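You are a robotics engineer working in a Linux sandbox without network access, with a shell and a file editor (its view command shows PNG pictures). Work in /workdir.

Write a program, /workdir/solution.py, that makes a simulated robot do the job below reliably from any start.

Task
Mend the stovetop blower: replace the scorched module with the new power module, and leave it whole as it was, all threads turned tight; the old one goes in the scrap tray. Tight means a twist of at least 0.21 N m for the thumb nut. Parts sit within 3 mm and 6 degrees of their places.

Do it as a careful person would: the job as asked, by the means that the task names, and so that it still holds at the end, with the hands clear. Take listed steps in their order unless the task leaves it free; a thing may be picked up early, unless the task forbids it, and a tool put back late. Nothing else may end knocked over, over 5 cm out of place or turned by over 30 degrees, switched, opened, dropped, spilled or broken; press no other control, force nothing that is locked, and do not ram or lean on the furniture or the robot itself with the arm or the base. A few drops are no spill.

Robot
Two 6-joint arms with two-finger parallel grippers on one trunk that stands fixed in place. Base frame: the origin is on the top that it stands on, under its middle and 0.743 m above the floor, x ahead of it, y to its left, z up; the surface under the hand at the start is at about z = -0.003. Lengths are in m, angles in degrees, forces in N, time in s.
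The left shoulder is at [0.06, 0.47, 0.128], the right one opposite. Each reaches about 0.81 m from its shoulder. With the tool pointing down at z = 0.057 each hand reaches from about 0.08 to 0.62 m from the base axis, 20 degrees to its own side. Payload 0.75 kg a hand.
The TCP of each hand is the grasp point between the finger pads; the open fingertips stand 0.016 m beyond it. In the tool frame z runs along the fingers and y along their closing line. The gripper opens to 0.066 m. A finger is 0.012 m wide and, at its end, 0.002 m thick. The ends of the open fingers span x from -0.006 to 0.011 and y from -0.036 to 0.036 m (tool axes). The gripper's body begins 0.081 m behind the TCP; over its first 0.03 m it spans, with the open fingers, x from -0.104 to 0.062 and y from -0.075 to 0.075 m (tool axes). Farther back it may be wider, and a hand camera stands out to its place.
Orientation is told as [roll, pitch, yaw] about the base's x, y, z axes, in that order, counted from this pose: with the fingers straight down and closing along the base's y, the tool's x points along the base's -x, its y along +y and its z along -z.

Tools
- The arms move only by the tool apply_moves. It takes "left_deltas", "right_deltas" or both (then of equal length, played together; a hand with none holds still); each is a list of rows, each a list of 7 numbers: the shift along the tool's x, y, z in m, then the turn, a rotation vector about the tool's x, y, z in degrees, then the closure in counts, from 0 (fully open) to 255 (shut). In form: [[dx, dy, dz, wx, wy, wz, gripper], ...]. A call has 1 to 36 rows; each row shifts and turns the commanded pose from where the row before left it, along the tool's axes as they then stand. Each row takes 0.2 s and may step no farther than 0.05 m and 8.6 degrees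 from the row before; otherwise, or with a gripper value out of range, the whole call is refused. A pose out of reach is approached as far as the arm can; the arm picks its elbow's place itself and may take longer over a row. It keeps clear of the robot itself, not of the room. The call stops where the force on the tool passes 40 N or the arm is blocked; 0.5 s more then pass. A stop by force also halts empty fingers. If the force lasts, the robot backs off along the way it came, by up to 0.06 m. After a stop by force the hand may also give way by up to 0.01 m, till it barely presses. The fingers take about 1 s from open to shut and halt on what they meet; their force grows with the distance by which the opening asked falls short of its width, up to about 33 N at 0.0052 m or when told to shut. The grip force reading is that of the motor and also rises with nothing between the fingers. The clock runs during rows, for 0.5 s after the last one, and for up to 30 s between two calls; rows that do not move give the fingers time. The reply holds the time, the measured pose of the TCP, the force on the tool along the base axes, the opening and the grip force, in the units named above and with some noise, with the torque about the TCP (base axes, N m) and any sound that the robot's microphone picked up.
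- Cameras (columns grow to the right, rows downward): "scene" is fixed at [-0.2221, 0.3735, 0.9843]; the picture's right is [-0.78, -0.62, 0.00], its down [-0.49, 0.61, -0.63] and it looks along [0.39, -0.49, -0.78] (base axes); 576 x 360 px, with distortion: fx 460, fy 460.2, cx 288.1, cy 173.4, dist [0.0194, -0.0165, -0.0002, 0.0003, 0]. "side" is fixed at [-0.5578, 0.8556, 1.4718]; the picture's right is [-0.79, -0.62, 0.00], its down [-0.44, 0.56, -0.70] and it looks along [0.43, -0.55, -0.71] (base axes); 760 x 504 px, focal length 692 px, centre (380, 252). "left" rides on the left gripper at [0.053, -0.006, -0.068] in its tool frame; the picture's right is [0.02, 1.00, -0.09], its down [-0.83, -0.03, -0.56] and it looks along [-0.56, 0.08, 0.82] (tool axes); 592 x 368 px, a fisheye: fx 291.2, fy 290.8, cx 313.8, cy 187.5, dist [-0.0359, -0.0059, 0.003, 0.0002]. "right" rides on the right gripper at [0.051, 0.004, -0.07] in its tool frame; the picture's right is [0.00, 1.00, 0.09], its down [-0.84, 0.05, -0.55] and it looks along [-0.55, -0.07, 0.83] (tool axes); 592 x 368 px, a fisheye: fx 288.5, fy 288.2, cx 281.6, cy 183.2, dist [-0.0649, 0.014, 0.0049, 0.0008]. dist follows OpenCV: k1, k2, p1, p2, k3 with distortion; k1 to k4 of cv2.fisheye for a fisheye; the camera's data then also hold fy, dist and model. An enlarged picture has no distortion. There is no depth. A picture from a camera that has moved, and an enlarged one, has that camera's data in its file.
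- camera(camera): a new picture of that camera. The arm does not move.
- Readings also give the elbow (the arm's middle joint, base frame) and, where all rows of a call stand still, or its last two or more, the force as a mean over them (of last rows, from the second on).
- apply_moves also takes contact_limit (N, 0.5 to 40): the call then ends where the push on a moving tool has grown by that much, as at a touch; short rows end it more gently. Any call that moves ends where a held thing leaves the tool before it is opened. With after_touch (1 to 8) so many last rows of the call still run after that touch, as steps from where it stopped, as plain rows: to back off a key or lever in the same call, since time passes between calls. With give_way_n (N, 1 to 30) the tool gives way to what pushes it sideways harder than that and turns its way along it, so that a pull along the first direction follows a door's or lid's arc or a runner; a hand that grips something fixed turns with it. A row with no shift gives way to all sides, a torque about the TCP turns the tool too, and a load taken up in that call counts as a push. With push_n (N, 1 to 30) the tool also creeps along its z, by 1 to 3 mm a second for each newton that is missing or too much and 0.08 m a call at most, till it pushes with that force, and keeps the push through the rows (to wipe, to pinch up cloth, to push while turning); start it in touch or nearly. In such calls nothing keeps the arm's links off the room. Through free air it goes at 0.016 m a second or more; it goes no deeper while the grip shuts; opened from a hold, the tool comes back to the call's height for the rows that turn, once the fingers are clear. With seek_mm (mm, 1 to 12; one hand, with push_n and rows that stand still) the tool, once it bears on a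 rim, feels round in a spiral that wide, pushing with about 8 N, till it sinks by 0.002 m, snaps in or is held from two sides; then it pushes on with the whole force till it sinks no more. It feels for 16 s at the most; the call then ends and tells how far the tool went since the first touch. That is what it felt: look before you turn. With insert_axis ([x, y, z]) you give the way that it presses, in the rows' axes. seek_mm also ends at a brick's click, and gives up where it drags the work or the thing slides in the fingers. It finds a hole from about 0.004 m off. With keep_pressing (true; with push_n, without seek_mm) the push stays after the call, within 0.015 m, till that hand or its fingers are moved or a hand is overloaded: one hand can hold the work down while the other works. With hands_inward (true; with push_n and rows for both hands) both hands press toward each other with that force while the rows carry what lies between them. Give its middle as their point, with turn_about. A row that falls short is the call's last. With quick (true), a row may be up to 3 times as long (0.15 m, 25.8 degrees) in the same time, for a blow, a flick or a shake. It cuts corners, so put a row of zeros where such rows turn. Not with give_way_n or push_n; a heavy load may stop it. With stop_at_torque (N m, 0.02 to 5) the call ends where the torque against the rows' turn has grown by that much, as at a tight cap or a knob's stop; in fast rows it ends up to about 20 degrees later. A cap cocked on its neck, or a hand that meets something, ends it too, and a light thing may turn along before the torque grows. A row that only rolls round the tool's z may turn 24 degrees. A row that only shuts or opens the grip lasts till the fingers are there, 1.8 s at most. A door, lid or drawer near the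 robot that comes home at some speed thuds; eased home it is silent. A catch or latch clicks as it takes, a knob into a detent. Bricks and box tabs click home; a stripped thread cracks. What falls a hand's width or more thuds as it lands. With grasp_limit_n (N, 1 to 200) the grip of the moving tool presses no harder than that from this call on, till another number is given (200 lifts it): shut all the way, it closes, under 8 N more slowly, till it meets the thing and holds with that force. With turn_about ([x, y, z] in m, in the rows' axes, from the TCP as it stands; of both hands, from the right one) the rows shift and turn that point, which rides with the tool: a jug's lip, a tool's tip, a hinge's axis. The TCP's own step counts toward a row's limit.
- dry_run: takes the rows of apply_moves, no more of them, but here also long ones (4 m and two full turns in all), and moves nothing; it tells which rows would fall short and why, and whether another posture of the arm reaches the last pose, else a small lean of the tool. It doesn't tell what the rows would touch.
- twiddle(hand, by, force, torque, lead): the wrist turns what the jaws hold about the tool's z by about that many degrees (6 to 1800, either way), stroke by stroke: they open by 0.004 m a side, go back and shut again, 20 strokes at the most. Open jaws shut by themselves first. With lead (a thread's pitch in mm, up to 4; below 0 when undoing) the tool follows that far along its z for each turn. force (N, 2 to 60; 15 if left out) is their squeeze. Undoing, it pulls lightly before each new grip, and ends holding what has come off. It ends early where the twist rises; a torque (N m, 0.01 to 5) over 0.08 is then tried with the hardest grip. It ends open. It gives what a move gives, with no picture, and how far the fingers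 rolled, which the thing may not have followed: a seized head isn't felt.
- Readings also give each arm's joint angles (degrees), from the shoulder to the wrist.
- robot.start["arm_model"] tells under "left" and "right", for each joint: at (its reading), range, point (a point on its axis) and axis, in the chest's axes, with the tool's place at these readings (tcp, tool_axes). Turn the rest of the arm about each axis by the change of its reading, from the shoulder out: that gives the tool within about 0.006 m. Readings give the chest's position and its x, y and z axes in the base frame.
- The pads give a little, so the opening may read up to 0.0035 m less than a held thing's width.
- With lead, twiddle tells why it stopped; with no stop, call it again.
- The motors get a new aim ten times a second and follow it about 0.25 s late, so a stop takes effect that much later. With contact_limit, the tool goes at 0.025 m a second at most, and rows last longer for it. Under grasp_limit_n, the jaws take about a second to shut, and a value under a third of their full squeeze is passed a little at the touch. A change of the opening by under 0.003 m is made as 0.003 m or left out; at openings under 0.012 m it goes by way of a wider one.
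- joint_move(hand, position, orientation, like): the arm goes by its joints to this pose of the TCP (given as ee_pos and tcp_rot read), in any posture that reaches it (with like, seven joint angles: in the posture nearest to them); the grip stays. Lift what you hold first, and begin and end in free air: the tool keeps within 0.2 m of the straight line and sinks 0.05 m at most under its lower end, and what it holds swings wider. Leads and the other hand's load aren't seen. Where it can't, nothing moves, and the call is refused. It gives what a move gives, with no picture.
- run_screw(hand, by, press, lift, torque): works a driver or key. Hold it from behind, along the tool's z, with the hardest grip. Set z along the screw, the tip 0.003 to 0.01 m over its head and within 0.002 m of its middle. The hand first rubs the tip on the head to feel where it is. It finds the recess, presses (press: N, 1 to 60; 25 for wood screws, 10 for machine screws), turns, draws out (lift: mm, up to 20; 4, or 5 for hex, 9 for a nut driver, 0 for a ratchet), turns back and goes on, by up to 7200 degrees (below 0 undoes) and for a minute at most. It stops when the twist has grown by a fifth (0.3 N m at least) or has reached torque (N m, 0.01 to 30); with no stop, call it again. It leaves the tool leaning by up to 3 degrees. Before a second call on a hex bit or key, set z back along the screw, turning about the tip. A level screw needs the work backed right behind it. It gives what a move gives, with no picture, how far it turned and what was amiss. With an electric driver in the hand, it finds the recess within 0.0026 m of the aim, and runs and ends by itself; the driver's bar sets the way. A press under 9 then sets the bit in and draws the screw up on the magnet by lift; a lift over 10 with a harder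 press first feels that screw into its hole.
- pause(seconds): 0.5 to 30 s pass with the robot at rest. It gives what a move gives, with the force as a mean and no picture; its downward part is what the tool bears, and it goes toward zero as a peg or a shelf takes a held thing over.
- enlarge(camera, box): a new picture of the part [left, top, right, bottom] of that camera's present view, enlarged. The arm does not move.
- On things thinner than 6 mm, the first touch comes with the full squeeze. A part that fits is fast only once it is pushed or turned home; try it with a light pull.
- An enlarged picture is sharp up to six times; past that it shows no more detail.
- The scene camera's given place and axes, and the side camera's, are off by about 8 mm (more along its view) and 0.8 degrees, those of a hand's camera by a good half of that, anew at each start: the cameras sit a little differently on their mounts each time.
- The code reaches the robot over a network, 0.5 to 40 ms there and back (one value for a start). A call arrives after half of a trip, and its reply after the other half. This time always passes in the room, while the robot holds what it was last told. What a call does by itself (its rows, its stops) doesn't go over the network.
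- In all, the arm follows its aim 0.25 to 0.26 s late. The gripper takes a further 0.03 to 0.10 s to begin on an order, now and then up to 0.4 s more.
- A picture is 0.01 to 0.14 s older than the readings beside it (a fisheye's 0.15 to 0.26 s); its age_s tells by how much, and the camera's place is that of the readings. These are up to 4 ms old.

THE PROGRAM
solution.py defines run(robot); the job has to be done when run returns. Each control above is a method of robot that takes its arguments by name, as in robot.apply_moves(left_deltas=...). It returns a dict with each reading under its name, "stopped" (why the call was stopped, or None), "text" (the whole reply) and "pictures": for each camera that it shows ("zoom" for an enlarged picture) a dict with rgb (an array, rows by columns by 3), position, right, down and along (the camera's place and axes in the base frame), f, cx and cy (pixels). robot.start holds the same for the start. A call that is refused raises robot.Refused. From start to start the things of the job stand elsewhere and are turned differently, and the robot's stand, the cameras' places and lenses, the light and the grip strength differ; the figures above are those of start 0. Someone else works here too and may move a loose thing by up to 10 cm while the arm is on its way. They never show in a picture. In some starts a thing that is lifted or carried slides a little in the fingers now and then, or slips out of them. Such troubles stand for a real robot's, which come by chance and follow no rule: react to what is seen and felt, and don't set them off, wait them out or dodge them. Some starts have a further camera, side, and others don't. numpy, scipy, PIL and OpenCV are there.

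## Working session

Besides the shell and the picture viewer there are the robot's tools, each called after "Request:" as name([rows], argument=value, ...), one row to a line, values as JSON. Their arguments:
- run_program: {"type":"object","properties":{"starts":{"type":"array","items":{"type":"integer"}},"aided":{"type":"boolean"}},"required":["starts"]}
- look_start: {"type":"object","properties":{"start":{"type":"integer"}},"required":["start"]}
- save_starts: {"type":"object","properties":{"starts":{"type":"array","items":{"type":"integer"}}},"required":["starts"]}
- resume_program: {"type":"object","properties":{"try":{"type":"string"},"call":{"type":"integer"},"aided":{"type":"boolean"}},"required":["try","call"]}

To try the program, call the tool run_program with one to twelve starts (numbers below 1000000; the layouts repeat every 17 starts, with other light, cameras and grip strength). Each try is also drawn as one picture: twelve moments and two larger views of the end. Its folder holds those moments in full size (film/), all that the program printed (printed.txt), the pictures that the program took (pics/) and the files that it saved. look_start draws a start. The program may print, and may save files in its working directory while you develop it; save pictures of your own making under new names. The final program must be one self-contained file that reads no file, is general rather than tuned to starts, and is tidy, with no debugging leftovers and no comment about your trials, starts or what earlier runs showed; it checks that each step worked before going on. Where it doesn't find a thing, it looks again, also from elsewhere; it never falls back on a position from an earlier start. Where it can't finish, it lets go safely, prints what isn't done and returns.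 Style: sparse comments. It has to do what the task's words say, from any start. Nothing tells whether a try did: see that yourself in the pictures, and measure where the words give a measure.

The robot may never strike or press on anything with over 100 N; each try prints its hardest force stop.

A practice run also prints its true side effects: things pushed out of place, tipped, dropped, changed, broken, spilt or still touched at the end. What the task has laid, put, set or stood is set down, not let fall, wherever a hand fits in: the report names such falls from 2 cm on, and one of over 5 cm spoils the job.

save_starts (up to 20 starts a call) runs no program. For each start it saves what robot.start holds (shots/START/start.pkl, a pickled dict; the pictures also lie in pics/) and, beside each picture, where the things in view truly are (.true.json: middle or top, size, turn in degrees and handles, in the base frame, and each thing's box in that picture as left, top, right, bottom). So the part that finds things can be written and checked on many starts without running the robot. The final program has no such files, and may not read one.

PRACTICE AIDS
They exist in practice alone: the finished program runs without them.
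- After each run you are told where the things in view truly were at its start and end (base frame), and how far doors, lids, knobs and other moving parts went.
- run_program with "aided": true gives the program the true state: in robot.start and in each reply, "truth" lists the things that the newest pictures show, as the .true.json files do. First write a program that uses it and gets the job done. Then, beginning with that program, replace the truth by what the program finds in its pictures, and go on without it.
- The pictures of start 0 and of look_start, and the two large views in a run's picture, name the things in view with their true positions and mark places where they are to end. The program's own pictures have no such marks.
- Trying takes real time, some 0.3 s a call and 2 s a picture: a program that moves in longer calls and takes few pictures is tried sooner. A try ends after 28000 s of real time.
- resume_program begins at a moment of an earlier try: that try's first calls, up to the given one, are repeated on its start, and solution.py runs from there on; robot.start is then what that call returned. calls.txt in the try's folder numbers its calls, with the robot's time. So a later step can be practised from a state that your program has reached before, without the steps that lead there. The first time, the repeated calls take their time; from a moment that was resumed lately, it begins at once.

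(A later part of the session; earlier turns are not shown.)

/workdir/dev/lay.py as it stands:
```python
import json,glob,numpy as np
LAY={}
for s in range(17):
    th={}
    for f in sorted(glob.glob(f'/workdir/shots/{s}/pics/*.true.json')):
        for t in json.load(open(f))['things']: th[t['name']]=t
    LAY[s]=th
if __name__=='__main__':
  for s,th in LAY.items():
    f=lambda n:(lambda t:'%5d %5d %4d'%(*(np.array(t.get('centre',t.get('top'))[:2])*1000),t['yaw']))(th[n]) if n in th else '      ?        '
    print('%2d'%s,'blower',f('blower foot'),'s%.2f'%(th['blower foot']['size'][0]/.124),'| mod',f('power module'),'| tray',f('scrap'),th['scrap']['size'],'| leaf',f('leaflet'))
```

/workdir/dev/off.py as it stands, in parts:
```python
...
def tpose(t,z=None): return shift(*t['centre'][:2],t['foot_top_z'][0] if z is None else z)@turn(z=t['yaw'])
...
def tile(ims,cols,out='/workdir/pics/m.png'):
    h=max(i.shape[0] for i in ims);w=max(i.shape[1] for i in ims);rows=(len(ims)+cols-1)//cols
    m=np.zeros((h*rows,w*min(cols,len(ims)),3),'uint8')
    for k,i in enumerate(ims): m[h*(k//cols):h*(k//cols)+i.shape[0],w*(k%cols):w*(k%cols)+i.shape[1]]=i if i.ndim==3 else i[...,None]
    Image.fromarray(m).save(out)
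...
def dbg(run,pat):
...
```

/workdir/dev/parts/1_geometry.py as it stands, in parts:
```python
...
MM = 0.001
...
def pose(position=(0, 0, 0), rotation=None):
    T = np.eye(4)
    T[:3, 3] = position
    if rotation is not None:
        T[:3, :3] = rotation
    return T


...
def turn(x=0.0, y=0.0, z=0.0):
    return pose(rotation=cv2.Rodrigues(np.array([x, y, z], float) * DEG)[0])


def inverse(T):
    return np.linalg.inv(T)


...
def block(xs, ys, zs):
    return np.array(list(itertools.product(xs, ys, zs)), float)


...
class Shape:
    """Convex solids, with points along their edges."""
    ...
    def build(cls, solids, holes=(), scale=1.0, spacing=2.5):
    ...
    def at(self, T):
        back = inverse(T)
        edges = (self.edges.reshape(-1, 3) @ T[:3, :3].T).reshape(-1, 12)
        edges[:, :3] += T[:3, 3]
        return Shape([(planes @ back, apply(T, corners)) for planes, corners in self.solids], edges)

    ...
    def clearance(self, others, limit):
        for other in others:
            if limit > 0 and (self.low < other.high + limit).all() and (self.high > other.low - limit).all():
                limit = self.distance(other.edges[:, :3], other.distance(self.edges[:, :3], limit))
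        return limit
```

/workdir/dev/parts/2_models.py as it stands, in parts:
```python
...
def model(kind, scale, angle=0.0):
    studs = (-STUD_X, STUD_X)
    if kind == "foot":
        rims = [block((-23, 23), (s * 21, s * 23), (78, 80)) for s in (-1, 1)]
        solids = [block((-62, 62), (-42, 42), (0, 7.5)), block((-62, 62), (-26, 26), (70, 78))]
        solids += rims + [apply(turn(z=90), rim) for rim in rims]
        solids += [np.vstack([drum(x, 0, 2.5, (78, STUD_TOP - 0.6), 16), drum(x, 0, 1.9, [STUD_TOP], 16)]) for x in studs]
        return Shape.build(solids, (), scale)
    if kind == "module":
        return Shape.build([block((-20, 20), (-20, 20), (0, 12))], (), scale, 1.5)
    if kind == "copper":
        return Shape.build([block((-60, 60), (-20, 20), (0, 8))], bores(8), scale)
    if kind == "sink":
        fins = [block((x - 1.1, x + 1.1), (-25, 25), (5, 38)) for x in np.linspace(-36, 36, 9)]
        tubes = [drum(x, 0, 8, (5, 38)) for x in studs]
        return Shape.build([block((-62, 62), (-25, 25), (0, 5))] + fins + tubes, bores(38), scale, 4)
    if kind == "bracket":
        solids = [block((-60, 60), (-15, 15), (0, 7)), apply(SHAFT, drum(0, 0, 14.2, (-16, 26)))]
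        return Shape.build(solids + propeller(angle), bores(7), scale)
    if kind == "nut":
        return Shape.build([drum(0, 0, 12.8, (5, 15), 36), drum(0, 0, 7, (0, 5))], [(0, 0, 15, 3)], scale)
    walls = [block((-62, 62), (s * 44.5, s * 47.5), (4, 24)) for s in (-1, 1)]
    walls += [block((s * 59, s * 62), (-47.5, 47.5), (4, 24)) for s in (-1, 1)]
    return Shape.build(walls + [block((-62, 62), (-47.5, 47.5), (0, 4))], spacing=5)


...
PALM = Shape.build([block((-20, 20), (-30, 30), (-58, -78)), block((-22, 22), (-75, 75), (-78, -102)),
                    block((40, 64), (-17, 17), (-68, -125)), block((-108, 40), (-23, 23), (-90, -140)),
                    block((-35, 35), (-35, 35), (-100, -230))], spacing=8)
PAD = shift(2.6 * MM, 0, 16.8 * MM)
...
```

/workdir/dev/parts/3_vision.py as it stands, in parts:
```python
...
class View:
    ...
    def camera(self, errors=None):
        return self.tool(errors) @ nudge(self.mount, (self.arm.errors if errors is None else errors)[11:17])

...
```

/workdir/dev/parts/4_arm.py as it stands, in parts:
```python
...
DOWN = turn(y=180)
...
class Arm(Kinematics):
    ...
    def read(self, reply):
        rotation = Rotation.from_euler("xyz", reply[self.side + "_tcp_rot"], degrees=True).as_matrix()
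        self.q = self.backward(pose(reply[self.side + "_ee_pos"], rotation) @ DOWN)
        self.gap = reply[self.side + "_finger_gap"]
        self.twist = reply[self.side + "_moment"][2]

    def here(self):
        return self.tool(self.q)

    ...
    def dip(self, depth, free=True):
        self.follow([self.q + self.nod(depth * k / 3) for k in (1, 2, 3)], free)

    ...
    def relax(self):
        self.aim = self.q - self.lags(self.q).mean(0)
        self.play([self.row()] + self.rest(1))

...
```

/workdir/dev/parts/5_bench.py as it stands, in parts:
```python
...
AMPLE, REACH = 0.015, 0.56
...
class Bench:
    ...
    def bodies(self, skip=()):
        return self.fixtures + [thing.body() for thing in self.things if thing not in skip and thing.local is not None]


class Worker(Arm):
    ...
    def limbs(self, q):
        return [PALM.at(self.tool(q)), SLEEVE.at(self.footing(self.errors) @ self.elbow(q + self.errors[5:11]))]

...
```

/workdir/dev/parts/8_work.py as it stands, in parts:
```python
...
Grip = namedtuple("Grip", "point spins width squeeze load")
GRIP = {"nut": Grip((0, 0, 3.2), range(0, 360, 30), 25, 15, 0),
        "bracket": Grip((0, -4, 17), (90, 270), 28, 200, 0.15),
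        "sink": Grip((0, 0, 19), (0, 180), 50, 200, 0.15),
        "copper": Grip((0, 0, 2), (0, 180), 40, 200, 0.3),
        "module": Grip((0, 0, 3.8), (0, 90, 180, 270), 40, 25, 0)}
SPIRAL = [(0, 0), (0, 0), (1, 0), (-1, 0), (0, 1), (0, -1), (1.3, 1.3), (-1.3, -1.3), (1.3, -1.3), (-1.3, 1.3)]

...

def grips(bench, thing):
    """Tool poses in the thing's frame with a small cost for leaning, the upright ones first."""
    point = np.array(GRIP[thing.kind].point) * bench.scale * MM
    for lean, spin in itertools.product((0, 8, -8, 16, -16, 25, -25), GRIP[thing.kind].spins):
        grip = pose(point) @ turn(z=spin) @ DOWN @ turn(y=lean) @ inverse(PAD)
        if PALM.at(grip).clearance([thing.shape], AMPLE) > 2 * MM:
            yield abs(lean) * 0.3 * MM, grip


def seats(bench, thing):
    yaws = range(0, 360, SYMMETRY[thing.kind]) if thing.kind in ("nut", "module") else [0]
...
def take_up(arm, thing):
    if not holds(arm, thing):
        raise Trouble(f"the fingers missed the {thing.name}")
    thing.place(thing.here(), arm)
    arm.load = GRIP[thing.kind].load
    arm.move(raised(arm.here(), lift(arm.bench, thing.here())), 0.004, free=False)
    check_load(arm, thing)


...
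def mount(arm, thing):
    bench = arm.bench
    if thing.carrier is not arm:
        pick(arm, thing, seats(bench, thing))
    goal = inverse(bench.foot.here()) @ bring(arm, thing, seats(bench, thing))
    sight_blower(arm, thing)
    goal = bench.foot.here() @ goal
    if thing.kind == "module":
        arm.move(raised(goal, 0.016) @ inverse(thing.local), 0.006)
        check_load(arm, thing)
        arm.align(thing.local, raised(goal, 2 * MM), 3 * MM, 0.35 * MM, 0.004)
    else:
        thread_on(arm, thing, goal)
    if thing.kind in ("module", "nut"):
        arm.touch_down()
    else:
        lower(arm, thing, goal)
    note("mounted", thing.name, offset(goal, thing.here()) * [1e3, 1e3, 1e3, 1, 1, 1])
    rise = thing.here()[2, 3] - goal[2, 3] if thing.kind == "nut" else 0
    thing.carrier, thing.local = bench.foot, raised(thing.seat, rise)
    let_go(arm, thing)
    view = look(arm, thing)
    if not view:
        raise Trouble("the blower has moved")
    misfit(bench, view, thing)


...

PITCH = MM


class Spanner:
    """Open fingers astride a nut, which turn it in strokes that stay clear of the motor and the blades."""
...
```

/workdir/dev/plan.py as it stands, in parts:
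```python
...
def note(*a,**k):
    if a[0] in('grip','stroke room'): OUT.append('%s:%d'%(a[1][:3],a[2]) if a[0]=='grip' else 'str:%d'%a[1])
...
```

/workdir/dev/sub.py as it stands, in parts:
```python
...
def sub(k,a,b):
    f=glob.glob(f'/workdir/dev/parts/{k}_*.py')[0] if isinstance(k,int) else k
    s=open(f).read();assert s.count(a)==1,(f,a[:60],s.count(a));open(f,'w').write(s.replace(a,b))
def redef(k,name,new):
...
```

```bash
cd /workdir && cat dev/parts/3_vision.py dev/parts/6_survey.py; cat dev/debug.py; cat build.sh; cat dev/planall.sh
```

```text
# ---------------------------------------------------------------- vision

def camera_pose(picture):
    u, _, v = np.linalg.svd(np.column_stack([picture[k] for k in ("right", "down", "along")]))
    return pose(picture["position"], u @ v)


def pixels(lens, points):
    """Picture places of points that are given in the camera's own axes."""
    if lens.get("model") == "fisheye":
        radius = length(points[..., :2]) + 1e-12
        angle = np.arctan2(radius, points[..., 2]).clip(max=1.4)
        gain = angle * np.polyval([*lens["dist"][::-1], 1], angle ** 2) / radius
    else:
        gain = 1 / points[..., 2].clip(min=1e-4)
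    return points[..., :2] * gain[..., None] * [lens["f"], lens.get("fy", lens["f"])] + [lens["cx"], lens["cy"]]


def sample(image, places):
    return cv2.remap(image, places.astype("f4"), None, cv2.INTER_LINEAR, borderValue=(90, 90, 90))


def tint(colour, image):
    """How well each pixel of a white-balanced plan view has this colour, from 0 to 1."""
    r, g, b = cv2.split(cv2.GaussianBlur(image, (0, 0), 1) + 6)
    warm, red = (r - b) / (r + b), (r - g) / (r + g)
    if colour == "brass":
        return np.clip(np.minimum(warm * 6 - 0.5, 3.6 - red * 8), 0, 1)
    if colour == "red":
        return np.clip(red * 8 - 1.6, 0, 1)
    level = (r + g + b) / 3
    level = level / (cv2.medianBlur((level / 2).clip(0, 255).astype("u1"), 101) * 2.0 + 1)
    if colour == "white":
        return np.clip(np.minimum(level * 5 - 5, 2 - abs(warm) * 8), 0, 1)
    return np.clip(3.2 - level * 3.2, 0, 1)


class View:
    """A hand camera's picture, with the joint angles at which it was taken."""

    def __init__(self, arm, picture):
        self.arm, self.q, self.gap, self.lens = arm, arm.q, arm.gap, picture
        self.mount = inverse(arm.forward(arm.q)) @ camera_pose(picture)
        image = np.asarray(picture["rgb"], "f4") / arm.white
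        self.image = cv2.GaussianBlur(image * np.float32(130 / max(np.percentile(image, 80), 15)), (0, 0), 0.8)
        self.size = np.array(image.shape[1::-1])

    def tool(self, errors=None):
        return self.arm.tool(self.q, errors)

    def camera(self, errors=None):
        return self.tool(errors) @ nudge(self.mount, (self.arm.errors if errors is None else errors)[11:17])

    def shows(self, points, covers=()):
        camera = self.camera()
        local = apply(inverse(camera), points)
        places = pixels(self.lens, local)
        shown = (places > 4).all(1) & (places < self.size - 5).all(1) & (unit(local)[:, 2] > 0.55)
        shown[shown] = ~fingers(self.gap).at(self.tool()).hides(camera[:3, 3], points[shown], self.arm.doubt)
        for cover in covers:
            shown[shown] = ~cover.hides(camera[:3, 3], points[shown])
        return shown

    def edges(self, shape, T, covers=()):
        """The shape's edge points and tangents that this picture can show."""
        edges = shape.outline(apply(inverse(T), self.camera()[:3, 3]))
        return edges[self.shows(apply(T, edges[:, :3]), [shape.at(T), *covers])]

    def trace(self, edges, relative, reach):
        """Seeks each edge across its direction; gives the places found, the normals and the strengths."""
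        if not len(edges):
            return np.zeros((0, 2)), np.zeros((0, 2)), np.zeros(0)
        places = pixels(self.lens, apply(relative, edges[:, :3]))
        along = unit(pixels(self.lens, apply(relative, edges[:, :3] + 1e-5 * edges[:, 3:])) - places)
        across = along[:, ::-1] * [1, -1]
        steps = np.arange(-reach - 2, reach + 3)
        line = places[:, None] + steps[:, None] * across[:, None]
        strips = [sample(self.image, line + k * along[:, None]) for k in (-2, 0, 2)]
        profile = sum(strips) / 3
        slope = length(profile[:, 2:] - profile[:, :-2])
        before, middle, after = slope[:, :-2], slope[:, 1:-1], slope[:, 2:]
        floor = 2.5 + 0.03 * length(profile[:, 2:-2]) + 0.7 * length(strips[2] - strips[0])[:, 2:-2]
        strength = (middle >= before) * (middle > after) * middle ** 2 / (middle ** 2 + floor ** 2)
        best = np.arange(len(edges)), (strength * middle ** 0.3 * np.exp(-(steps[2:-2] / reach) ** 2 * 1.5)).argmax(1)
        fraction = (after - before)[best] / (2 * (2 * middle - before - after)[best].clip(min=1e-3))
        return places + (steps[2:-2][best[1]] + fraction.clip(-0.5, 0.5))[:, None] * across, across, strength[best]

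    def agreement(self, shape, T, covers=()):
        """The share of the shape's edges that the picture has where they should be."""
        edges, relative = self.edges(shape, T, covers), inverse(self.camera()) @ T
        found, _, strength = self.trace(edges, relative, 3)
        miss = length(found - pixels(self.lens, apply(relative, edges[:, :3])))
        return (strength * np.exp(-(miss / 1.8) ** 2)).sum() / (len(edges) + 5)

    def plan(self, plane, half, cell):
        """The picture laid out on a frame's x-y plane, and that plane's points."""
        steps = np.arange(-half, half + 1) * cell
        grid = apply(plane, np.stack([*np.meshgrid(steps, steps), np.zeros((len(steps),) * 2)], -1))
        camera = self.camera()
        blur = 0.4 * cell * self.lens["f"] / length((camera - plane)[:3, 3])
        image = cv2.GaussianBlur(self.image, (0, 0), blur) if blur > 0.6 else self.image
        return sample(image, pixels(self.lens, apply(inverse(camera), grid))), grid

    def match(self, shape, guesses, radius, covers=(), colour=None, keep=3, axes=None):
        """Slides each guessed pose over the picture, along x and y of the axes; gives the best (score, pose) pairs."""
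        plane = pose(guesses[0][:3, 3], axes)
        plane = plane @ shift(z=np.percentile(apply(inverse(plane) @ guesses[0], shape.corners)[:, 2], 60))
        eye, flat = self.camera()[:3, 3], inverse(plane)
        cell = float(np.clip(length(apply(flat, eye)) / 300, 0.5 * MM, MM))
        span = int(radius / cell)
        rim = int((length(apply(flat @ guesses[0], shape.corners)).max() * 1.2 + 0.01) / cell)
        image, _ = self.plan(plane, span + rim, cell)
        gy, gx = np.gradient(np.log(cv2.GaussianBlur(image, (0, 0), 0.7) + 25), axis=(0, 1))
        field = np.stack([(gx * gx - gy * gy).sum(-1), (2 * gx * gy).sum(-1)], -1)
        field /= (gx * gx + gy * gy).sum(-1)[..., None] + 0.04 ** 2
        hue = tint(colour, image).astype("f4") if colour else None
        results = []
        for T in guesses:
            placed = shape.at(T)
            edges = placed.outline(eye)
            edges = edges[~placed.hides(eye, edges[:, :3])]
            whole = len(edges)
            if radius < 0.06:
                edges = edges[self.shows(edges[:, :3], covers)]
            rays = (np.stack([edges[:, :3], edges[:, :3] + 1e-5 * edges[:, 3:]]) - eye) @ plane[:3, :3]
            spots = (apply(flat, eye) - rays * apply(flat, eye)[2] / rays[..., 2:].clip(max=-1e-3))[..., :2] / cell
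            spots = spots[:, (abs(spots[0]) < rim - 1).all(1)]
            if spots.shape[1] < 15:
                continue
            dx, dy = unit(spots[1] - spots[0]).T
            cells = (spots[0] + rim).round().astype("i4")
            stencil = np.zeros((2 * rim + 1, 2 * rim + 1, 2), "f4")
            np.add.at(stencil, (cells[:, 1], cells[:, 0]), np.c_[dy * dy - dx * dx, -2 * dx * dy])
            score = cv2.matchTemplate(field, stencil, cv2.TM_CCORR) / (len(cells) * whole) ** 0.5
            if colour:
                patch = cv2.fillConvexPoly(np.zeros(stencil.shape[:2], "f4"), cv2.convexHull(cells), 1)
                score = (score + 0.1) * cv2.matchTemplate(hue, patch / patch.sum(), cv2.TM_CCORR) ** 2
            for _ in range(keep):
                _, top, _, spot = cv2.minMaxLoc(score)
                results.append((top, plane @ shift(*(np.array(spot) - span) * cell) @ flat @ T))
                cv2.circle(score, spot, max(5, span // 12), -1, -1)
        return sorted(results, key=lambda result: -result[0])[:keep]


def adjust(sightings, spread, reaches, start=None):
    """Fits values with the given prior spread so that the edges fall on those in the pictures.

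    Each sighting is a view, its edges, and their pose in the camera as a function of the values.
    """
    spread = np.array(spread, float)
    values = np.zeros(len(spread)) if start is None else np.array(start, float)
    for reach in reaches:
        rows, misses, weights = [], [], []
        for view, edges, relative in sightings:
            found, across, strength = view.trace(edges, relative(values), reach)
            trials = values + np.vstack([0 * spread, np.diag(spread) * 1e-3])
            gaps = np.array([((pixels(view.lens, apply(relative(v), edges[:, :3])) - found) * across).sum(1)
                             for v in trials])
            rows.append((gaps[1:] - gaps[0]).T * 1e3)
            misses.append(gaps[0])
            weights.append(strength ** 2 * 100 / (len(edges) + 50))
        rows, misses, weights = np.vstack(rows), np.concatenate(misses), np.concatenate(weights)
        step = np.zeros(len(spread))
        for _ in range(5):
            trust = weights / (1 + ((misses + rows @ step) / (0.45 * reach)) ** 2) ** 2 * (3 / reach) ** 2
            step = -np.linalg.solve(rows.T * trust @ rows + np.eye(len(spread)), rows.T * trust @ misses + values / spread)
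        values = values + step * spread
    return values


def refine(view, shape, T, spread, covers=(), reaches=(8, 5, 3, 3, 3)):
    """How well the shape fits the view near T, and the pose at which it does."""
    camera = inverse(view.camera())
    sighting = view, view.edges(shape, T, covers), lambda step: camera @ nudge(T, step)
    fitted = nudge(T, adjust([sighting], spread, reaches))
    return view.agreement(shape, fitted, covers), fitted


def best_of(results):
    return max(results, key=lambda result: result[0], default=(0.0, None))


# ---------------------------------------------------------------- finding things

def blower_head(scale):
    nuts = [model("nut", scale).at(seat("nut", scale, x)) for x in (-STUD_X, STUD_X)]
    return Shape.union([model("bracket", scale).at(seat("bracket", scale)), *nuts])


def spot_nuts(view):
    found = view.match(model("nut", 1), [shift(*view.camera()[:2, 3], 0.14)], 0.2, colour="brass", keep=8)
    return [(score, T[:3, 3] + [0, 0, 0.015]) for score, T in found if score > 0.08]


def spot_blower(view):
    """Seeks two brass nuts a stud spacing apart, with the propeller beside them."""
    head, eye, results = blower_head(1), view.camera()[:3, 3], []
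    blades = apply(seat("bracket", 1), [solid.mean(0) * MM for solid in propeller(0)])
    for (_, a), (_, b) in itertools.permutations(spot_nuts(view), 2):
        if 0.08 < length(a - b) < 0.125:
            middle = eye + ((a + b) / 2 - eye) * 2 * STUD_X * MM / length(a - b)
            guess = pose(middle) @ turn(z=heading(a - b)) @ shift(z=-0.159)
            for score, T in view.match(head, [guess], 0.006, keep=1):
                colours = sample(view.image, pixels(view.lens, apply(inverse(view.camera()) @ T, blades))[None])
                results.append((score * tint("brass", colours).mean(), pose([*(a + b)[:2] / 2, -0.005], T[:3, :3])))
    return best_of(results)


def spot_leaflet(views, table, covers):
    """The leaflet's stand as a wedge over the printed, tinted patch ahead."""
    total = count = 0
    for view in views:
        image, grid = view.plan(shift(0.25, 0, table), 360, 0.002)
        level = np.log(cv2.medianBlur(image, 3) + 15)
        busy = (cv2.morphologyEx(level.mean(-1), cv2.MORPH_GRADIENT, np.ones((5, 5))) * 2 - 0.3).clip(0, 1)
        warm = level[..., 0] - level[..., 1:].mean(-1)
        paper, grid = cv2.blur(busy + (warm * 10).clip(-1, 1) * (abs(warm) < 0.3), (5, 5))[::5, ::5], grid[::5, ::5]
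        shown = view.shows(grid.reshape(-1, 3), covers).reshape(paper.shape)
        shown &= (abs(grid[..., 0] - 0.37) < 0.18) & (abs(grid[..., 1]) < 0.56)
        total, count = total + paper * shown, count + shown
    paper = total / np.maximum(count, 1)
    paper = ((paper - np.percentile(paper[count > 0], 30) - 0.25).clip(-0.25, 0.3) * (count > 0)).astype("f4")
    y, x = np.mgrid[-35:36, -35:36]
    results = []
    for yaw in range(-45, 46, 3):
        depth, width, _ = apply(turn(z=-yaw), np.stack([x, y, 0 * x], -1)).transpose(2, 0, 1)
        inside = np.clip(depth + 0.5, 0, 1) * np.clip(21 + 0.15 * depth - abs(width), 0, 1)
        stencil = ((inside - 0.3) * (abs(depth - 4) < 10) * (abs(width) < 28)).astype("f4")
        _, top, _, (column, row) = cv2.minMaxLoc(cv2.filter2D(paper, -1, stencil, borderType=cv2.BORDER_CONSTANT))
        results.append((top, pose(grid[row, column]) @ turn(z=yaw)))
    wedge = np.vstack([block((-20, 230), (-250, 250), (0, 10)), block((160, 230), (-250, 250), [290])])
    return Shape.build([wedge], spacing=10).at(best_of(results)[1])


def calibrate(arm, views, T, scale, known=False):
    """Fits the arm's errors to views of the whole blower; gives the blower's pose and scale."""
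    nut, head = model("nut", scale), blower_head(scale)
    seats = [seat("nut", scale, x) for x in (-STUD_X, STUD_X)]
    stack = [model(kind, scale).at(seat(kind, scale)) for kind in ("foot", "module", "copper", "sink", "bracket")]
    body, crown = Shape.union(stack), [0, 0, 15 * scale * MM]
    spread = np.r_[ERROR_SPREAD, np.array([0.03, 0.03, 0.006, 10, 0.05]) * (0.001 if known else 1), MM, MM]

    def blower(values):
        return nudge(T, [*values[17:20], 0, 0, values[20]]) @ np.diag([1 + values[21]] * 3 + [1])

    def placed(values, k=None):
        return blower(values) if k is None else blower(values) @ raised(seats[k], values[22 + k])

    def seen(view, k=None):
        return lambda values: inverse(view.camera(values)) @ placed(values, k)

    def misses(values):
        return np.array([pixels(view.lens, apply(relative(values), point)) - place
                         for view, relative, point, place in marks])

    marks = []
    for view in views:
        guesses = [raised(T @ turn(z=yaw), z) for yaw in (-7, 0, 7) for z in (-0.016, 0, 0.016)]
        for _, rough in view.match(head, guesses, 0.055, keep=1):
            covers = [stack[-1].at(rough)]
            for k in (0, 1):
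                score, N = best_of([refine(view, nut, N, [0.003, 0.003, 0.008, 1, 1, 0.01], covers)
                                    for _, N in view.match(nut, [rough @ seats[k]], 0.01, covers, keep=1)])
                if score > 0.45:
                    marks.append((view, seen(view, k), crown, pixels(view.lens, apply(inverse(view.camera()) @ N, crown))))
    if len(marks) < len(views):
        raise Trouble("the blower isn't seen clearly")
    values = np.zeros(len(spread))
    for softness in (200, 20, 5, 2, 2):
        trust = 1 / np.hypot(1, length(misses(values)) / softness)[:, None]
        values = spread * least_squares(lambda u: np.r_[(misses(u * spread) * trust).ravel(), u], values / spread).x
    note("marks", length(misses(values)).round(1))
    arm.errors, arm.doubt = values[:17], 2 * MM
    nuts = [nut.at(placed(values, k)) for k in (0, 1)]
    sightings = [(view, view.edges(body, placed(values), nuts), seen(view)) for view in views]
    sightings += [(view, view.edges(nut, placed(values, k), [body.at(placed(values))]), seen(view, k))
                  for view in views for k in (0, 1)]
    values = adjust(sightings, spread, (6, 5, 4, 3, 3, 3), values)
    note("calibrated", np.median(length(misses(values))).round(2), (values / spread).round(1))
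    arm.errors = values[:17]
    return nudge(T, [*values[17:20], 0, 0, values[20]]), scale * (1 + values[21])



# ---- practice harness
import pickle,os,time,traceback,copy,json
np.set_printoptions(suppress=True,linewidth=200,precision=1)
class Rec:
    def __init__(s,r,n): s.r=r;s.n=n;s.start=r.start;s.Refused=r.Refused;s.clock=0
    def __getattr__(s,k):
        def f(**kw):
            s.n+=1;x=getattr(s.r,k)(**kw);s.clock=x.get('clock',s.clock)
            ex=[l for l in x['text'].split('\n') if k in('apply_moves','joint_move') and not l.startswith(('clock','left_','right_','chest','left joints','right joints'))]
            if ex or x['stopped']: note('!!',x['stopped'],ex)
            return x
        return f
LOG=open('log.txt','w');REC=None;JOB=None;os.makedirs('dbg',exist_ok=True)
def dump(name,extra=None):
    for a in JOB.bench.arms: a.robot=None
    try:
        with open(name,'wb') as f: P(f).dump((JOB,extra))
    finally:
        for a in JOB.bench.arms: a.robot=REC
class P(pickle.Pickler):
    def persistent_id(s,o):
        if (isinstance(o,type) or type(o).__name__=='function') and globals().get(o.__name__) is o: return o.__name__
        if isinstance(o,Shape) and hasattr(o,'key'): return o.key
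class U(pickle.Unpickler):
    def persistent_load(s,k): return globals()[k] if isinstance(k,str) else model(*k)
_model=model
def model(*a):
    m=_model(*a);m.key=a;return m
def _vs(v):
    d=dict(v.__dict__);d.pop('image');d['lens']={k:x for k,x in dict(v.lens).items()};return d
def _vl(v,d):
    v.__dict__.update(d)
View.__getstate__=_vs
def _as(a):
    d=dict(a.__dict__);d['lens']=dict(a.lens,rgb=np.zeros((368,592,0)));return d
Arm.__getstate__=_as
def note(*a,show=None):
    f=lambda x:'%.2f'%x if isinstance(x,(float,np.floating)) else '['+' '.join('%.1f'%v for v in x.ravel())+']' if isinstance(x,np.ndarray) else str(x)
    print(REC.n,*map(f,a),file=LOG,flush=True)
    if show:
        v,shape,covers,T=show;im=(255*(v.image/255).clip(0,1)**0.75).astype('u1')
        if T is not None:
          for u in pixels(v.lens,apply(inverse(v.camera())@T,v.edges(shape,T,covers)[:,:3])): cv2.circle(im,tuple((u*16).round().astype(int).tolist()),12,(0,255,0),-1,cv2.LINE_AA,4)
        cv2.putText(im,' '.join([str(REC.n),*map(f,a[:3])]),(5,22),0,.7,(255,255,0),2);k=f'dbg/{REC.n:04d}_{a[0]}'
        cv2.imwrite(k+'.jpg',im[...,::-1]);dump(k+'.pkl',(v,a[1],T))
_cal=calibrate
def calibrate(arm,views,*a):
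    dump(f'dbg/{REC.n:04d}_calib.pkl',(views,a));return _cal(arm,views,*a)
_scan=scan
def scan(*a):
    V=_scan(*a);dump(f'dbg/{REC.n:04d}_scan.pkl',V);return V
def label(st): return ' '.join(getattr(x,'__name__',getattr(x,'name','')) for x in st)
def run(robot):
    global REC,JOB
    R=os.environ.get('RES') or (open('/workdir/dev/resume.txt').read().strip() if robot.start['clock']>0.5 else '')
    REC=Rec(robot,int(R.split('/')[-1].split('_')[0]) if R else 0)
    if R:
        JOB=U(open(R,'rb')).load()[0]
        for a in JOB.bench.arms: a.robot=REC
    else: JOB=Job(REC)
    t=time.time()
    try:
        while JOB.steps:
            dump(f'dbg/{REC.n:04d}_step.pkl');st=JOB.steps.pop(0);note('=====',label(st),int(REC.clock),int(time.time()-t))
            JOB.perform(*st)
        print('done',REC.n,int(time.time()-t))
    except Exception as e:
        note(traceback.format_exc());print('FAILED at',REC.n,label(st),repr(e))
#!/bin/bash
# ./build.sh  -> practice build with harness ; ./build.sh final -> clean
cd /workdir; python3 - "$1" <<'P'
import glob,sys,re
s='\n\n\n'.join(open(f).read().strip('\n') for f in sorted(glob.glob('dev/parts/*.py')))+'\n'
if sys.argv[1]=='final': s=re.sub(r'(?m)^\s*note\(.*\n','',s)
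else: s+=open('dev/debug.py').read()
compile(s,'solution.py','exec');open('solution.py','w').write(s);print(len(s.split('\n')),'lines')
P
export OMP_NUM_THREADS=1 OPENBLAS_NUM_THREADS=1; cd /workdir/dev; python3 plan.py 0 1 2 3 4 5 6 7 > /tmp/a.txt 2>&1 & python3 plan.py 8 9 10 11 12 13 14 15 16 >/tmp/b.txt 2>&1; wait; cat /tmp/a.txt /tmp/b.txt
```

```bash
cd /workdir && cat dev/plan.py; cat dev/off.py; cat dev/sub.py; python3 dev/lay.py; cat lg st sh_
```

```text
exec(open('off.py').read())
from lay import LAY
import traceback
class Fake:
    def __init__(s,k): s.start=pickle.load(open(f'/workdir/shots/{k}/start.pkl','rb'))
def follow(s,path,free=True):
    bad=[q for q in path if ((q<JOINT_LOW-3)|(q>JOINT_HIGH+3)).any()]
    if bad: print('   LIMIT',bad[0].round())
    s.q=s.aim=path[-1]
Arm.follow=follow;Arm.jump=lambda s,q:follow(s,[q])
def jaws(s,g,sq=None): s.gap=g or W[0];s.closure=0 if g else 255
Arm.jaws=jaws;W=[0];Arm.trim=Arm.touch_down=Arm.relax=lambda *a:None
_pick=pick
def pick(a,t,p): W[0]=width(a.bench,t);_pick(a,t,p);L=inverse(t.local);OUT.append('lean%d'%round(np.arccos(min(1,-L[2,2]))/DEG))
def look(*a): return True
def misfit(*a): return np.zeros(6)
def thread_on(*a): pass
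def do_up(a,n): Spanner(a,n);let_go(a,n)
def undo(a,n): s=Spanner(a,n);n.local=raised(n.seat,.007);s.centre(.004);W[0]=width(a.bench,n);a.jaws(0);take_up(a,n)
def note(*a,**k):
    if a[0] in('grip','stroke room'): OUT.append('%s:%d'%(a[1][:3],a[2]) if a[0]=='grip' else 'str:%d'%a[1])
Arm.zoom=Arm.glance=lambda *a:None
def find_blower(*v): return tpose(L['blower foot'])
def spot_leaflet(*a):
    t=L['leaflet'];wedge = np.vstack([block((-20, 230), (-250, 250), (0, 10)), block((160, 230), (-250, 250), [290])])
    return Shape.build([wedge], spacing=10).at(tpose(t)@turn(z=90)@shift(-.1))
def calibrate(a,v,T,s,k): a.doubt=2*MM;OUT.append(f'{a.side}{len(v)}');return T,L['blower foot']['size'][0]/.124
def search(b,t,v=None):
    x=L['scrap'];t.place(tpose(L['power module']) if t.kind=='module' else shift(*x['top'][:2],b.table)@turn(z=x['yaw']));assert confirm(b,t,t.here())
def locate(b,v,t,T,r): return 1,T
ims=[]
def draw():
    im=np.full((280,440,3),255,'u1')
    for b in job.bench.bodies():
        for _,c in b.solids: cv2.polylines(im,[cv2.convexHull((np.c_[220-c[:,1]*400,240-c[:,0]*400]).astype('i4'))],True,(0,0,0))
    cv2.putText(im,str(k),(400,20),0,.7,(255,0,0));return im
for k in map(int,sys.argv[1:]):
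    L=LAY[k];OUT=[];t=time.time();job=Job(Fake(k));im=None
    try:
        while job.steps:
            st=job.steps.pop(0);job.perform(*st)
    except Trouble as e:
        tb=e.__traceback__
        while tb.tb_next: tb=tb.tb_next
        F=tb.tb_frame.f_locals;ims.append(draw())
        if 'ends' in F:
            a=F['self']
            for q in F['ends']: print('  ',a.side,q.round(),(a.tool(q)[:3,3]*1e3).round(),[round(1e3*F['clearance'](x)) for x in a.line(a.tool(q),a.via(a.tool(q),.3),.02)],a.joints(a.via(a.tool(q),.3)).round())
        OUT.append('FAIL '+st[0].__name__+' '+str(e)+' '+str([f.name for f in traceback.extract_tb(e.__traceback__)][2:]))
    print(k,int(time.time()-t),' '.join(OUT).replace(' lean0',''),flush=True)
if ims: tile(ims,3,'/workdir/pics/m%s.png'%sys.argv[1])
import glob,pickle,sys,time
from PIL import Image
for f in sorted(glob.glob('/workdir/dev/parts/[1-9]*.py')): exec(compile(open(f).read(),f,'exec'))
np.set_printoptions(suppress=True,linewidth=200)
def load(run):
    d=sorted(glob.glob('/workdir/runs/'+run))[-1];P=pickle.load(open(d+'/pics.pkl','rb'));A={k:Kinematics(k) for k in('left','right')};V=[];T={}
    for k,a in A.items():
        s=[p['rgb'][:150].reshape(-1,3) for p in P if p['cam']==k and p['tag']=='survey']
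        a.white=np.ones(3,'f4')
        if s: s=np.vstack(s).astype('f4');s=s[s.mean(1)>np.median(s.mean(1))];a.white=np.median(s/s.mean(1)[:,None],0)
    for p in P:
        for t in p['truth'] or []: T[t['name']]=t
        if p['cam'] in A:
            a=A[p['cam']];a.q=np.degrees(p['q']);a.gap=p['gap'];v=View(a,p);v.tag=p['tag'];v.truth={t['name']:t for t in p['truth'] or []};V.append(v)
    return A,V,T
def tpose(t,z=None): return shift(*t['centre'][:2],t['foot_top_z'][0] if z is None else z)@turn(z=t['yaw'])
def paint(v,items,k=1.0,flip=False):
    im=cv2.resize((255*(v.image/255).clip(0,1)**0.75).astype('u1'),None,fx=k,fy=k,interpolation=cv2.INTER_CUBIC if k>1 else cv2.INTER_AREA)
    for P,col in items:
        for u in (pixels(v.lens,apply(inverse(v.camera()),P))+.5)*k-.5:
            if abs(u).max()<1e4: cv2.circle(im,tuple((u*16).round().astype(int).tolist()),12,col,-1,cv2.LINE_AA,4)
    return im[::-1,::-1] if flip else im
def tile(ims,cols,out='/workdir/pics/m.png'):
    h=max(i.shape[0] for i in ims);w=max(i.shape[1] for i in ims);rows=(len(ims)+cols-1)//cols
    m=np.zeros((h*rows,w*min(cols,len(ims)),3),'uint8')
    for k,i in enumerate(ims): m[h*(k//cols):h*(k//cols)+i.shape[0],w*(k%cols):w*(k%cols)+i.shape[1]]=i if i.ndim==3 else i[...,None]
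    Image.fromarray(m).save(out)
RUNS=[d.split('/')[-1] for d in sorted(glob.glob('/workdir/runs/023_*'))]
def note(*a): pass
def note(*a,**k): pass
class U(pickle.Unpickler):
    def persistent_load(s,k): return globals()[k] if isinstance(k,str) else model(*k)
def _img(v):
    image=np.asarray(v.lens["rgb"],"f4")/v.arm.white;v.image=cv2.GaussianBlur(image*np.float32(130/max(np.percentile(image,80),15)),(0,0),0.8);return v
def dbg(run,pat):
    "yields (name, job, extra) with views restored"
    for d in sorted(glob.glob('/workdir/runs/'+run)):
      for f in sorted(glob.glob(d+'/dbg/'+pat+'*.pkl')):
        J,x=U(open(f,'rb')).load()
        for v in (x or ()):
            for w in (v if isinstance(v,list) else [v]):
                if isinstance(w,View): _img(w)
        yield d.split('start')[-1]+':'+f.split('/')[-1][:-4],J,x
import glob
def sub(k,a,b):
    f=glob.glob(f'/workdir/dev/parts/{k}_*.py')[0] if isinstance(k,int) else k
    s=open(f).read();assert s.count(a)==1,(f,a[:60],s.count(a));open(f,'w').write(s.replace(a,b))
def redef(k,name,new):
    "replace a top-level or method definition"
    import re
    f=glob.glob(f'/workdir/dev/parts/{k}_*.py')[0];L=open(f).read().split('\n')
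    I=[i for i,l in enumerate(L) if re.match(rf'\s*(def|class) {name}\b',l)];assert len(I)==1,(name,I);i=I[0];ind=len(L[i])-len(L[i].lstrip());j=i+1
    while j<len(L) and (not L[j].strip() or len(L[j])-len(L[j].lstrip())>ind): j+=1
    if new:
        while not L[j-1].strip(): j-=1
    open(f,'w').write('\n'.join(L[:i]+(new.strip('\n').split('\n') if new else [])+L[j:]))
 0 blower   129    68  -10 s1.03 | mod    99   -51 -172 | tray    69  -234    6 [0.116, 0.089] | leaf   449   200  -81
 1 blower   257  -101  -91 s1.06 | mod   273    95  111 | tray   218  -299  -89 [0.124, 0.087] | leaf   481   306  -78
 2 blower   135   -53  -68 s1.08 | mod   151    73 -180 | tray   136  -288  -87 [0.119, 0.092] | leaf   446   212  -99
 3 blower   248   117 -110 s1.07 | mod   112    13  177 | tray    51  -173  -88 [0.116, 0.09] | leaf   466   385  -84
 4 blower   185   -64  -92 s1.04 | mod    -4  -181 -175 | tray   191  -242 -104 [0.116, 0.092] | leaf   386   395 -106
 5 blower   200   204 -121 s1.03 | mod    98  -159 -124 | tray   155   -21  -62 [0.124, 0.087] | leaf   447   245  -97
 6 blower   285    29  -86 s0.98 | mod    80    72    7 | tray   147  -274  -79 [0.115, 0.091] | leaf   462   165  -95
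 7 blower   199   185 -107 s0.98 | mod   172    -8  -82 | tray   223  -110  130 [0.119, 0.089] | leaf   398   236  -94
 8 blower   132     2  -72 s0.99 | mod    40  -147 -155 | tray   220  -119   24 [0.118, 0.089] | leaf   362   297  -78
 9 blower   136   -13 -100 s1.04 | mod    43  -113 -159 | tray   222  -257  -89 [0.119, 0.09] | leaf   326   369  -76
10 blower   131    97  -32 s0.93 | mod   106  -274  159 | tray   254  -130  128 [0.119, 0.094] | leaf   421   205 -103
11 blower   154  -141 -108 s0.93 | mod   111    12   51 | tray    23  -307 -163 [0.121, 0.087] | leaf   460   161  -97
12 blower    92  -126 -137 s0.94 | mod   207   -93 -137 | tray   237  -335  -92 [0.117, 0.093] | leaf   390   294  -91
13 blower   171    98 -125 s1.04 | mod   202   -31  -21 | tray   204  -233  -91 [0.12, 0.088] | leaf   339   446  -83
14 blower    83   171 -122 s0.94 | mod   204   -13 -113 | tray   158  -248  -89 [0.117, 0.091] | leaf   382   276  -96
15 blower   163   -10  -66 s0.93 | mod   177   148  120 | tray   196  -244  -96 [0.117, 0.09] | leaf   394   283  -91
16 blower   161    17 -108 s0.94 | mod   199   189  -54 | tray    90  -226  -23 [0.121, 0.087] | leaf   446   290  -86
#!/bin/bash
# lg RUNGLOB [from] [to]
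d=$(ls -d /workdir/runs/$1 | tail -1); awk -v a=${2:-0} -v b=${3:-99999} '$1+0>=a && $1+0<=b && $1 ~ /^[0-9]+$/' $d/log.txt | sed 's/-0\.0\b/0/g; s/\b0\.0\b/0/g; s/\b0\././g' | (if [ -z "$M" ]; then grep -v "  moved"; else cat; fi) | cut -c1-170
#!/usr/bin/env python3
# st RUNGLOB : score statistics and odd looks
import sys,glob,re,numpy as np,collections
S=collections.defaultdict(list);odd=[]
for d in sorted(glob.glob('/workdir/runs/'+sys.argv[1])):
    k=d.split('start')[1]
    for l in open(d+'/log.txt'):
        m=re.match(r'(\d+) (look|confirm|misfit) (.*) (\d\.\d\d) \[(.*)\]',l)
        if m:
            v=np.array(m[5].split(),float);kind=m[3].split()[-1];S[m[2],kind].append((float(m[4]),k+':'+m[1]))
            if m[2]=='look' and (abs(v[:3]).max()>3.5 or abs(v[3:5 if kind=='nut' else 6]).max()>4): odd.append(k+':'+re.sub(r'\b0\.','.',l.strip().replace('look ','')))
for k,v in sorted(S.items()): v.sort();print(*k,len(v),'med',v[len(v)//2][0],'low',*['%.2f@%s'%x for x in v[:4]])
if len(sys.argv)<3: print('\n'.join(odd))
#!/usr/bin/env python3
# sh_ COLS SCALE RUN:glob ...
import sys,glob
sys.path.insert(0,'/workdir');from mont import mont
F=[]
for a in sys.argv[3:]:
    r,g=a.split(':');d=sorted(glob.glob('/workdir/runs/'+(r if '_' in r else '*_start'+r)))[-1]
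    for x in g.split(','): F+=sorted(glob.glob(d+'/dbg/'+('%04d'%int(x) if x.isdigit() else x)+'*.jpg'))
mont(F,'/workdir/pics/m.png',int(sys.argv[1]),float(sys.argv[2]));print(len(F))
```

View /workdir/start0/pics/000_side.png

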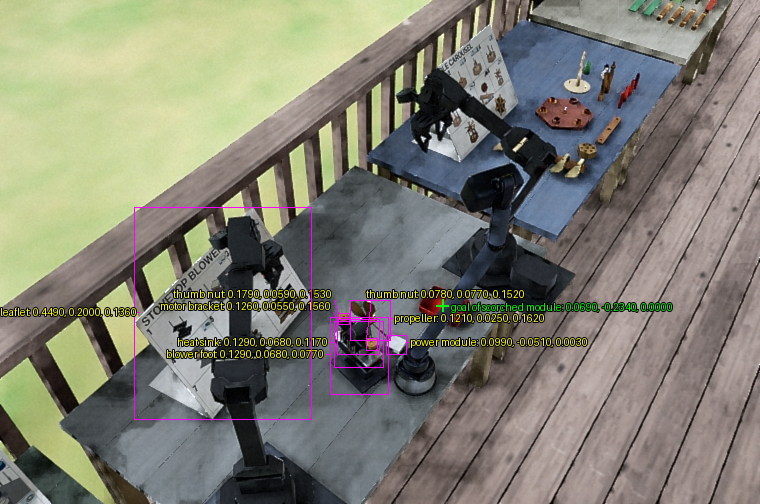

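```bash
cd /workdir/dev && cp -r parts parts_026 && python3 - <<'E'
from sub import *
sub(2,'block((-23, 23), (s * 21, s * 23), (78, 80))','block((-24, 24), (s * 21, s * 24), (78, 80.5))')
sub(8,'"module": Grip((0, 0, 3.8)','"module": Grip((0, 0, 5.5)')
sub(8,'"bracket": Grip((0, -4, 17), (90, 270)','"bracket": Grip((0, -4, 17), (270, 90)')
redef(8,'grips','''
def grips(bench, thing):
    """Tool poses in the thing's frame, each with a cost for leaning or for a blade before the camera."""
    point = np.array(GRIP[thing.kind].point) * bench.scale * MM
    for lean, spin in itertools.product((0, 8, -8, 16, -16, 25, -25), GRIP[thing.kind].spins):
        blinded = (thing.kind, spin) == ("bracket", 90)
        grip = pose(point + [0, 0, 4 * MM * blinded]) @ turn(z=spin) @ DOWN @ turn(y=lean) @ inverse(PAD)
        if PALM.at(grip).clearance([thing.shape], AMPLE) > 2 * MM:
            yield (0.3 * abs(lean) + 7 * blinded) * MM, grip
''')
redef(4,'touch_down','''
    def touch_down(self, depth):
        """Goes down by about that depth, till something bears the load, then takes the pressure off."""
        floor, step = self.here()[2, 3] - depth, 5 * MM
        for _ in range(8):
            start = self.here()[2, 3]
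            self.dip(step, free=False)
            gone, left = start - self.here()[2, 3], self.here()[2, 3] - floor
            note("touch", gone * 1e3, left * 1e3)
            if left < -3 * MM or gone < 2 * MM and (left < 1.5 * MM or step > 5 * MM):
                break
            step = (9 if gone < 2 * MM else 5) * MM
        self.relax()
''')
sub(8,'''free=False)
    arm.touch_down()
''','''free=False)
    arm.touch_down((thing.here() - T)[2, 3])
''')
sub(8,'''    if thing.kind in ("module", "nut"):
        arm.touch_down()
''','''    if thing.kind in ("module", "nut"):
        arm.touch_down((thing.here() - goal)[2, 3] - THREAD * (thing.kind == "nut"))
''')
sub(8,'PITCH = MM\n\n\n','')
sub(8,'SPIRAL = [','PITCH, THREAD = MM, 6.5 * MM\nSPIRAL = [')
E
bash planall.sh; cd ..; ./lg '026*start66' 60 90; tail -22 runs/026*start66/log.txt | cut -c1-150 | grep -v '\^'
```

```text
0 6 left10 right10 str:50 str:80 mot:15 hea:15 cop:10 sco:9 sco:13 pow:9 cop:12 hea:15 mot:15 sec:10 str:80 fir:10 str:50
1 7 right10 left10 pow:15 str:40 str:80 mot:15 hea:15 cop:10 sco:8 lean8 pow:8 lean8 cop:12 hea:15 mot:15 sec:10 str:80 fir:10 str:40
2 9 right10 left10 str:40 str:80 mot:15 hea:15 cop:10 sco:8 lean8 pow:6 lean8 cop:12 hea:15 mot:15 sec:11 str:80 fir:11 str:40
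3 8 left10 right10 str:40 str:30 mot:15 hea:15 cop:10 sco:8 lean8 sco:12 pow:8 lean8 cop:12 hea:15 mot:15 sec:11 str:30 fir:9 str:40
4 7 right10 left10 str:50 str:80 mot:15 hea:15 cop:10 sco:8 pow:8 cop:12 hea:15 mot:15 sec:10 str:80 fir:10 str:50
5 7 left9 right10 pow:15 str:50 str:40 mot:15 hea:15 cop:10 sco:9 pow:9 cop:12 hea:15 mot:15 sec:10 str:40 fir:10 str:50
6 7 left10 right10 str:40 str:80 mot:15 hea:15 cop:9 sco:10 sco:13 pow:8 cop:12 hea:15 mot:15 sec:9 str:80 fir:9 str:40
7 2 left9 right10 str:40 str:30 mot:15 hea:0 FAIL take_off the hand can't get at the heat sink ['take_off', 'set_down', 'pick', 'pick', 'approach']
8 8 right10 left10 str:60 str:80 mot:15 hea:15 cop:9 sco:10 pow:10 cop:12 hea:15 mot:15 sec:9 str:80 fir:9 str:60
9 6 right10 left10 str:50 str:80 mot:15 hea:15 cop:10 sco:8 pow:7 lean8 cop:12 hea:15 mot:15 sec:10 str:80 fir:10 str:50
10 8 left10 right9 pow:15 str:40 str:80 mot:15 hea:15 cop:9 sco:7 lean8 sco:8 lean8 pow:10 cop:12 hea:15 mot:15 sec:8 str:80 fir:9 str:40
11 7 right10 left10 str:50 str:80 mot:15 hea:15 cop:9 sco:10 pow:10 cop:12 hea:15 mot:15 sec:8 str:80 fir:9 str:50
12 8 right10 left10 str:50 str:80 mot:15 hea:15 cop:9 sco:10 pow:10 cop:12 hea:15 mot:15 sec:9 str:80 fir:9 str:50
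13 7 left10 right9 str:50 str:40 mot:15 hea:15 cop:10 sco:8 sco:13 pow:8 cop:12 hea:15 mot:15 sec:10 str:40 fir:7 str:50
14 6 left9 right9 str:50 str:80 mot:15 hea:15 cop:9 sco:10 sco:13 pow:10 cop:12 hea:15 mot:15 sec:9 str:80 fir:9 str:50
15 9 right10 left10 pow:10 lean8 str:50 str:80 mot:15 hea:15 cop:9 sco:10 pow:9 cop:12 hea:15 mot:15 sec:8 str:80 fir:9 str:50
16 6 right10 left10 pow:15 str:50 str:80 mot:15 hea:15 cop:9 sco:10 pow:10 cop:12 hea:15 mot:15 sec:8 str:80 fir:9 str:50
69 marks [.6 .7 .5 .3 .8 1.2 .4 .3 .2 .6 .4 .9 .6 .2 .9 1.3 .2 .6 .7 .7]
69 calibrated .47 [-1.4 .4 -.1 .7 -.5 .4 .2 -.4 .3 .3 1.0 -.7 -.5 -.4 .3 -.7 .2 0 0 0 0 0 .5 2.4]
71 confirm power module .80 [167.2 155.6 -4.7]
74 confirm scrap tray .51 [195.6 -235.5 -2.1]
74 ===== lay_ready power module 176 132
75 grip power module 3.62
78 look power module .85 [-.3 .4 .5 0 0 0]
82 closed power module -1.17 [-.1 1.2 -.7 0 -.2 .2]
84 look power module .62 [-.3 1.4 .2 0 -1.0 .2]
84 Traceback (most recent call last):
  File "solution.py", line 1483, in perform
    action(self.bench, thing)
  File "solution.py", line 1408, in lay_ready
    fetch(fitter(bench, thing), thing)
  File "solution.py", line 1208, in fetch
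    set_down(arm.partner, thing, parking(bench.arms, thing))
  File "solution.py", line 1193, in set_down
    lower(arm, thing, bring(arm, thing, places))
  File "solution.py", line 1185, in bring
    arm.travel(raised(T, lift(arm.bench, T)) @ inverse(thing.local))
  File "solution.py", line 762, in travel
    for leg in self.route(goal):
  File "solution.py", line 752, in route
    raise Trouble("there is no clear way for the arm")
<run_path>.Trouble: there is no clear way for the arm
```

```bash
cd /workdir/dev && cat > pv.py <<'E'
exec(open('off.py').read())
from lay import LAY
def draw(bench,txt='',extra=(),k=500):
    im=np.full((int(.72*k),int(1.15*k),3),255,'u1')
    def P(c): return (np.c_[.575*k-c[:,1]*k,.62*k-c[:,0]*k]).astype('i4')
    for col,bs in (((0,0,0),bench.bodies()),((255,0,0),extra)):
      for b in bs:
        for _,c in b.solids: cv2.polylines(im,[cv2.convexHull(P(c))],True,col)
    cv2.putText(im,txt,(int(k*.9),20),0,.6,(0,0,255));return im
def true_leaf(k):
    t=LAY[k%17]['leaflet'];w,d,h=[1e3*v for v in t['size'][:3]] if len(t['size'])>2 else [1e3*t['size'][0],1e3*t['size'][1],280]
    return Shape.build([block((-w/2,w/2),(-d/2,d/2),(0,5))]).at(tpose(t))
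E
python3 - <<'E'
exec(open('pv.py').read())
ims=[]
for r,p in (('026*start66','0084_look'),('026*start73','*_step')):
    n,J,x=list(dbg(r,p))[-1];b=J.bench;k=int(n.split(':')[0])
    a=[a for a in b.arms if a.away][0]
    ims.append(draw(b,n,[true_leaf(k)]+a.limbs(a.q)))
tile(ims,2)
print(LAY[5]['leaflet'])
E
```

```text
{'name': 'leaflet', 'centre': [0.447, 0.245, 0.127], 'size': [0.425, 0.195, 0.268], 'yaw': -97.0, 'tilt': 0, 'foot_top_z': [-0.007, 0.261], 'box': [481, 8, 640, 308]}
```

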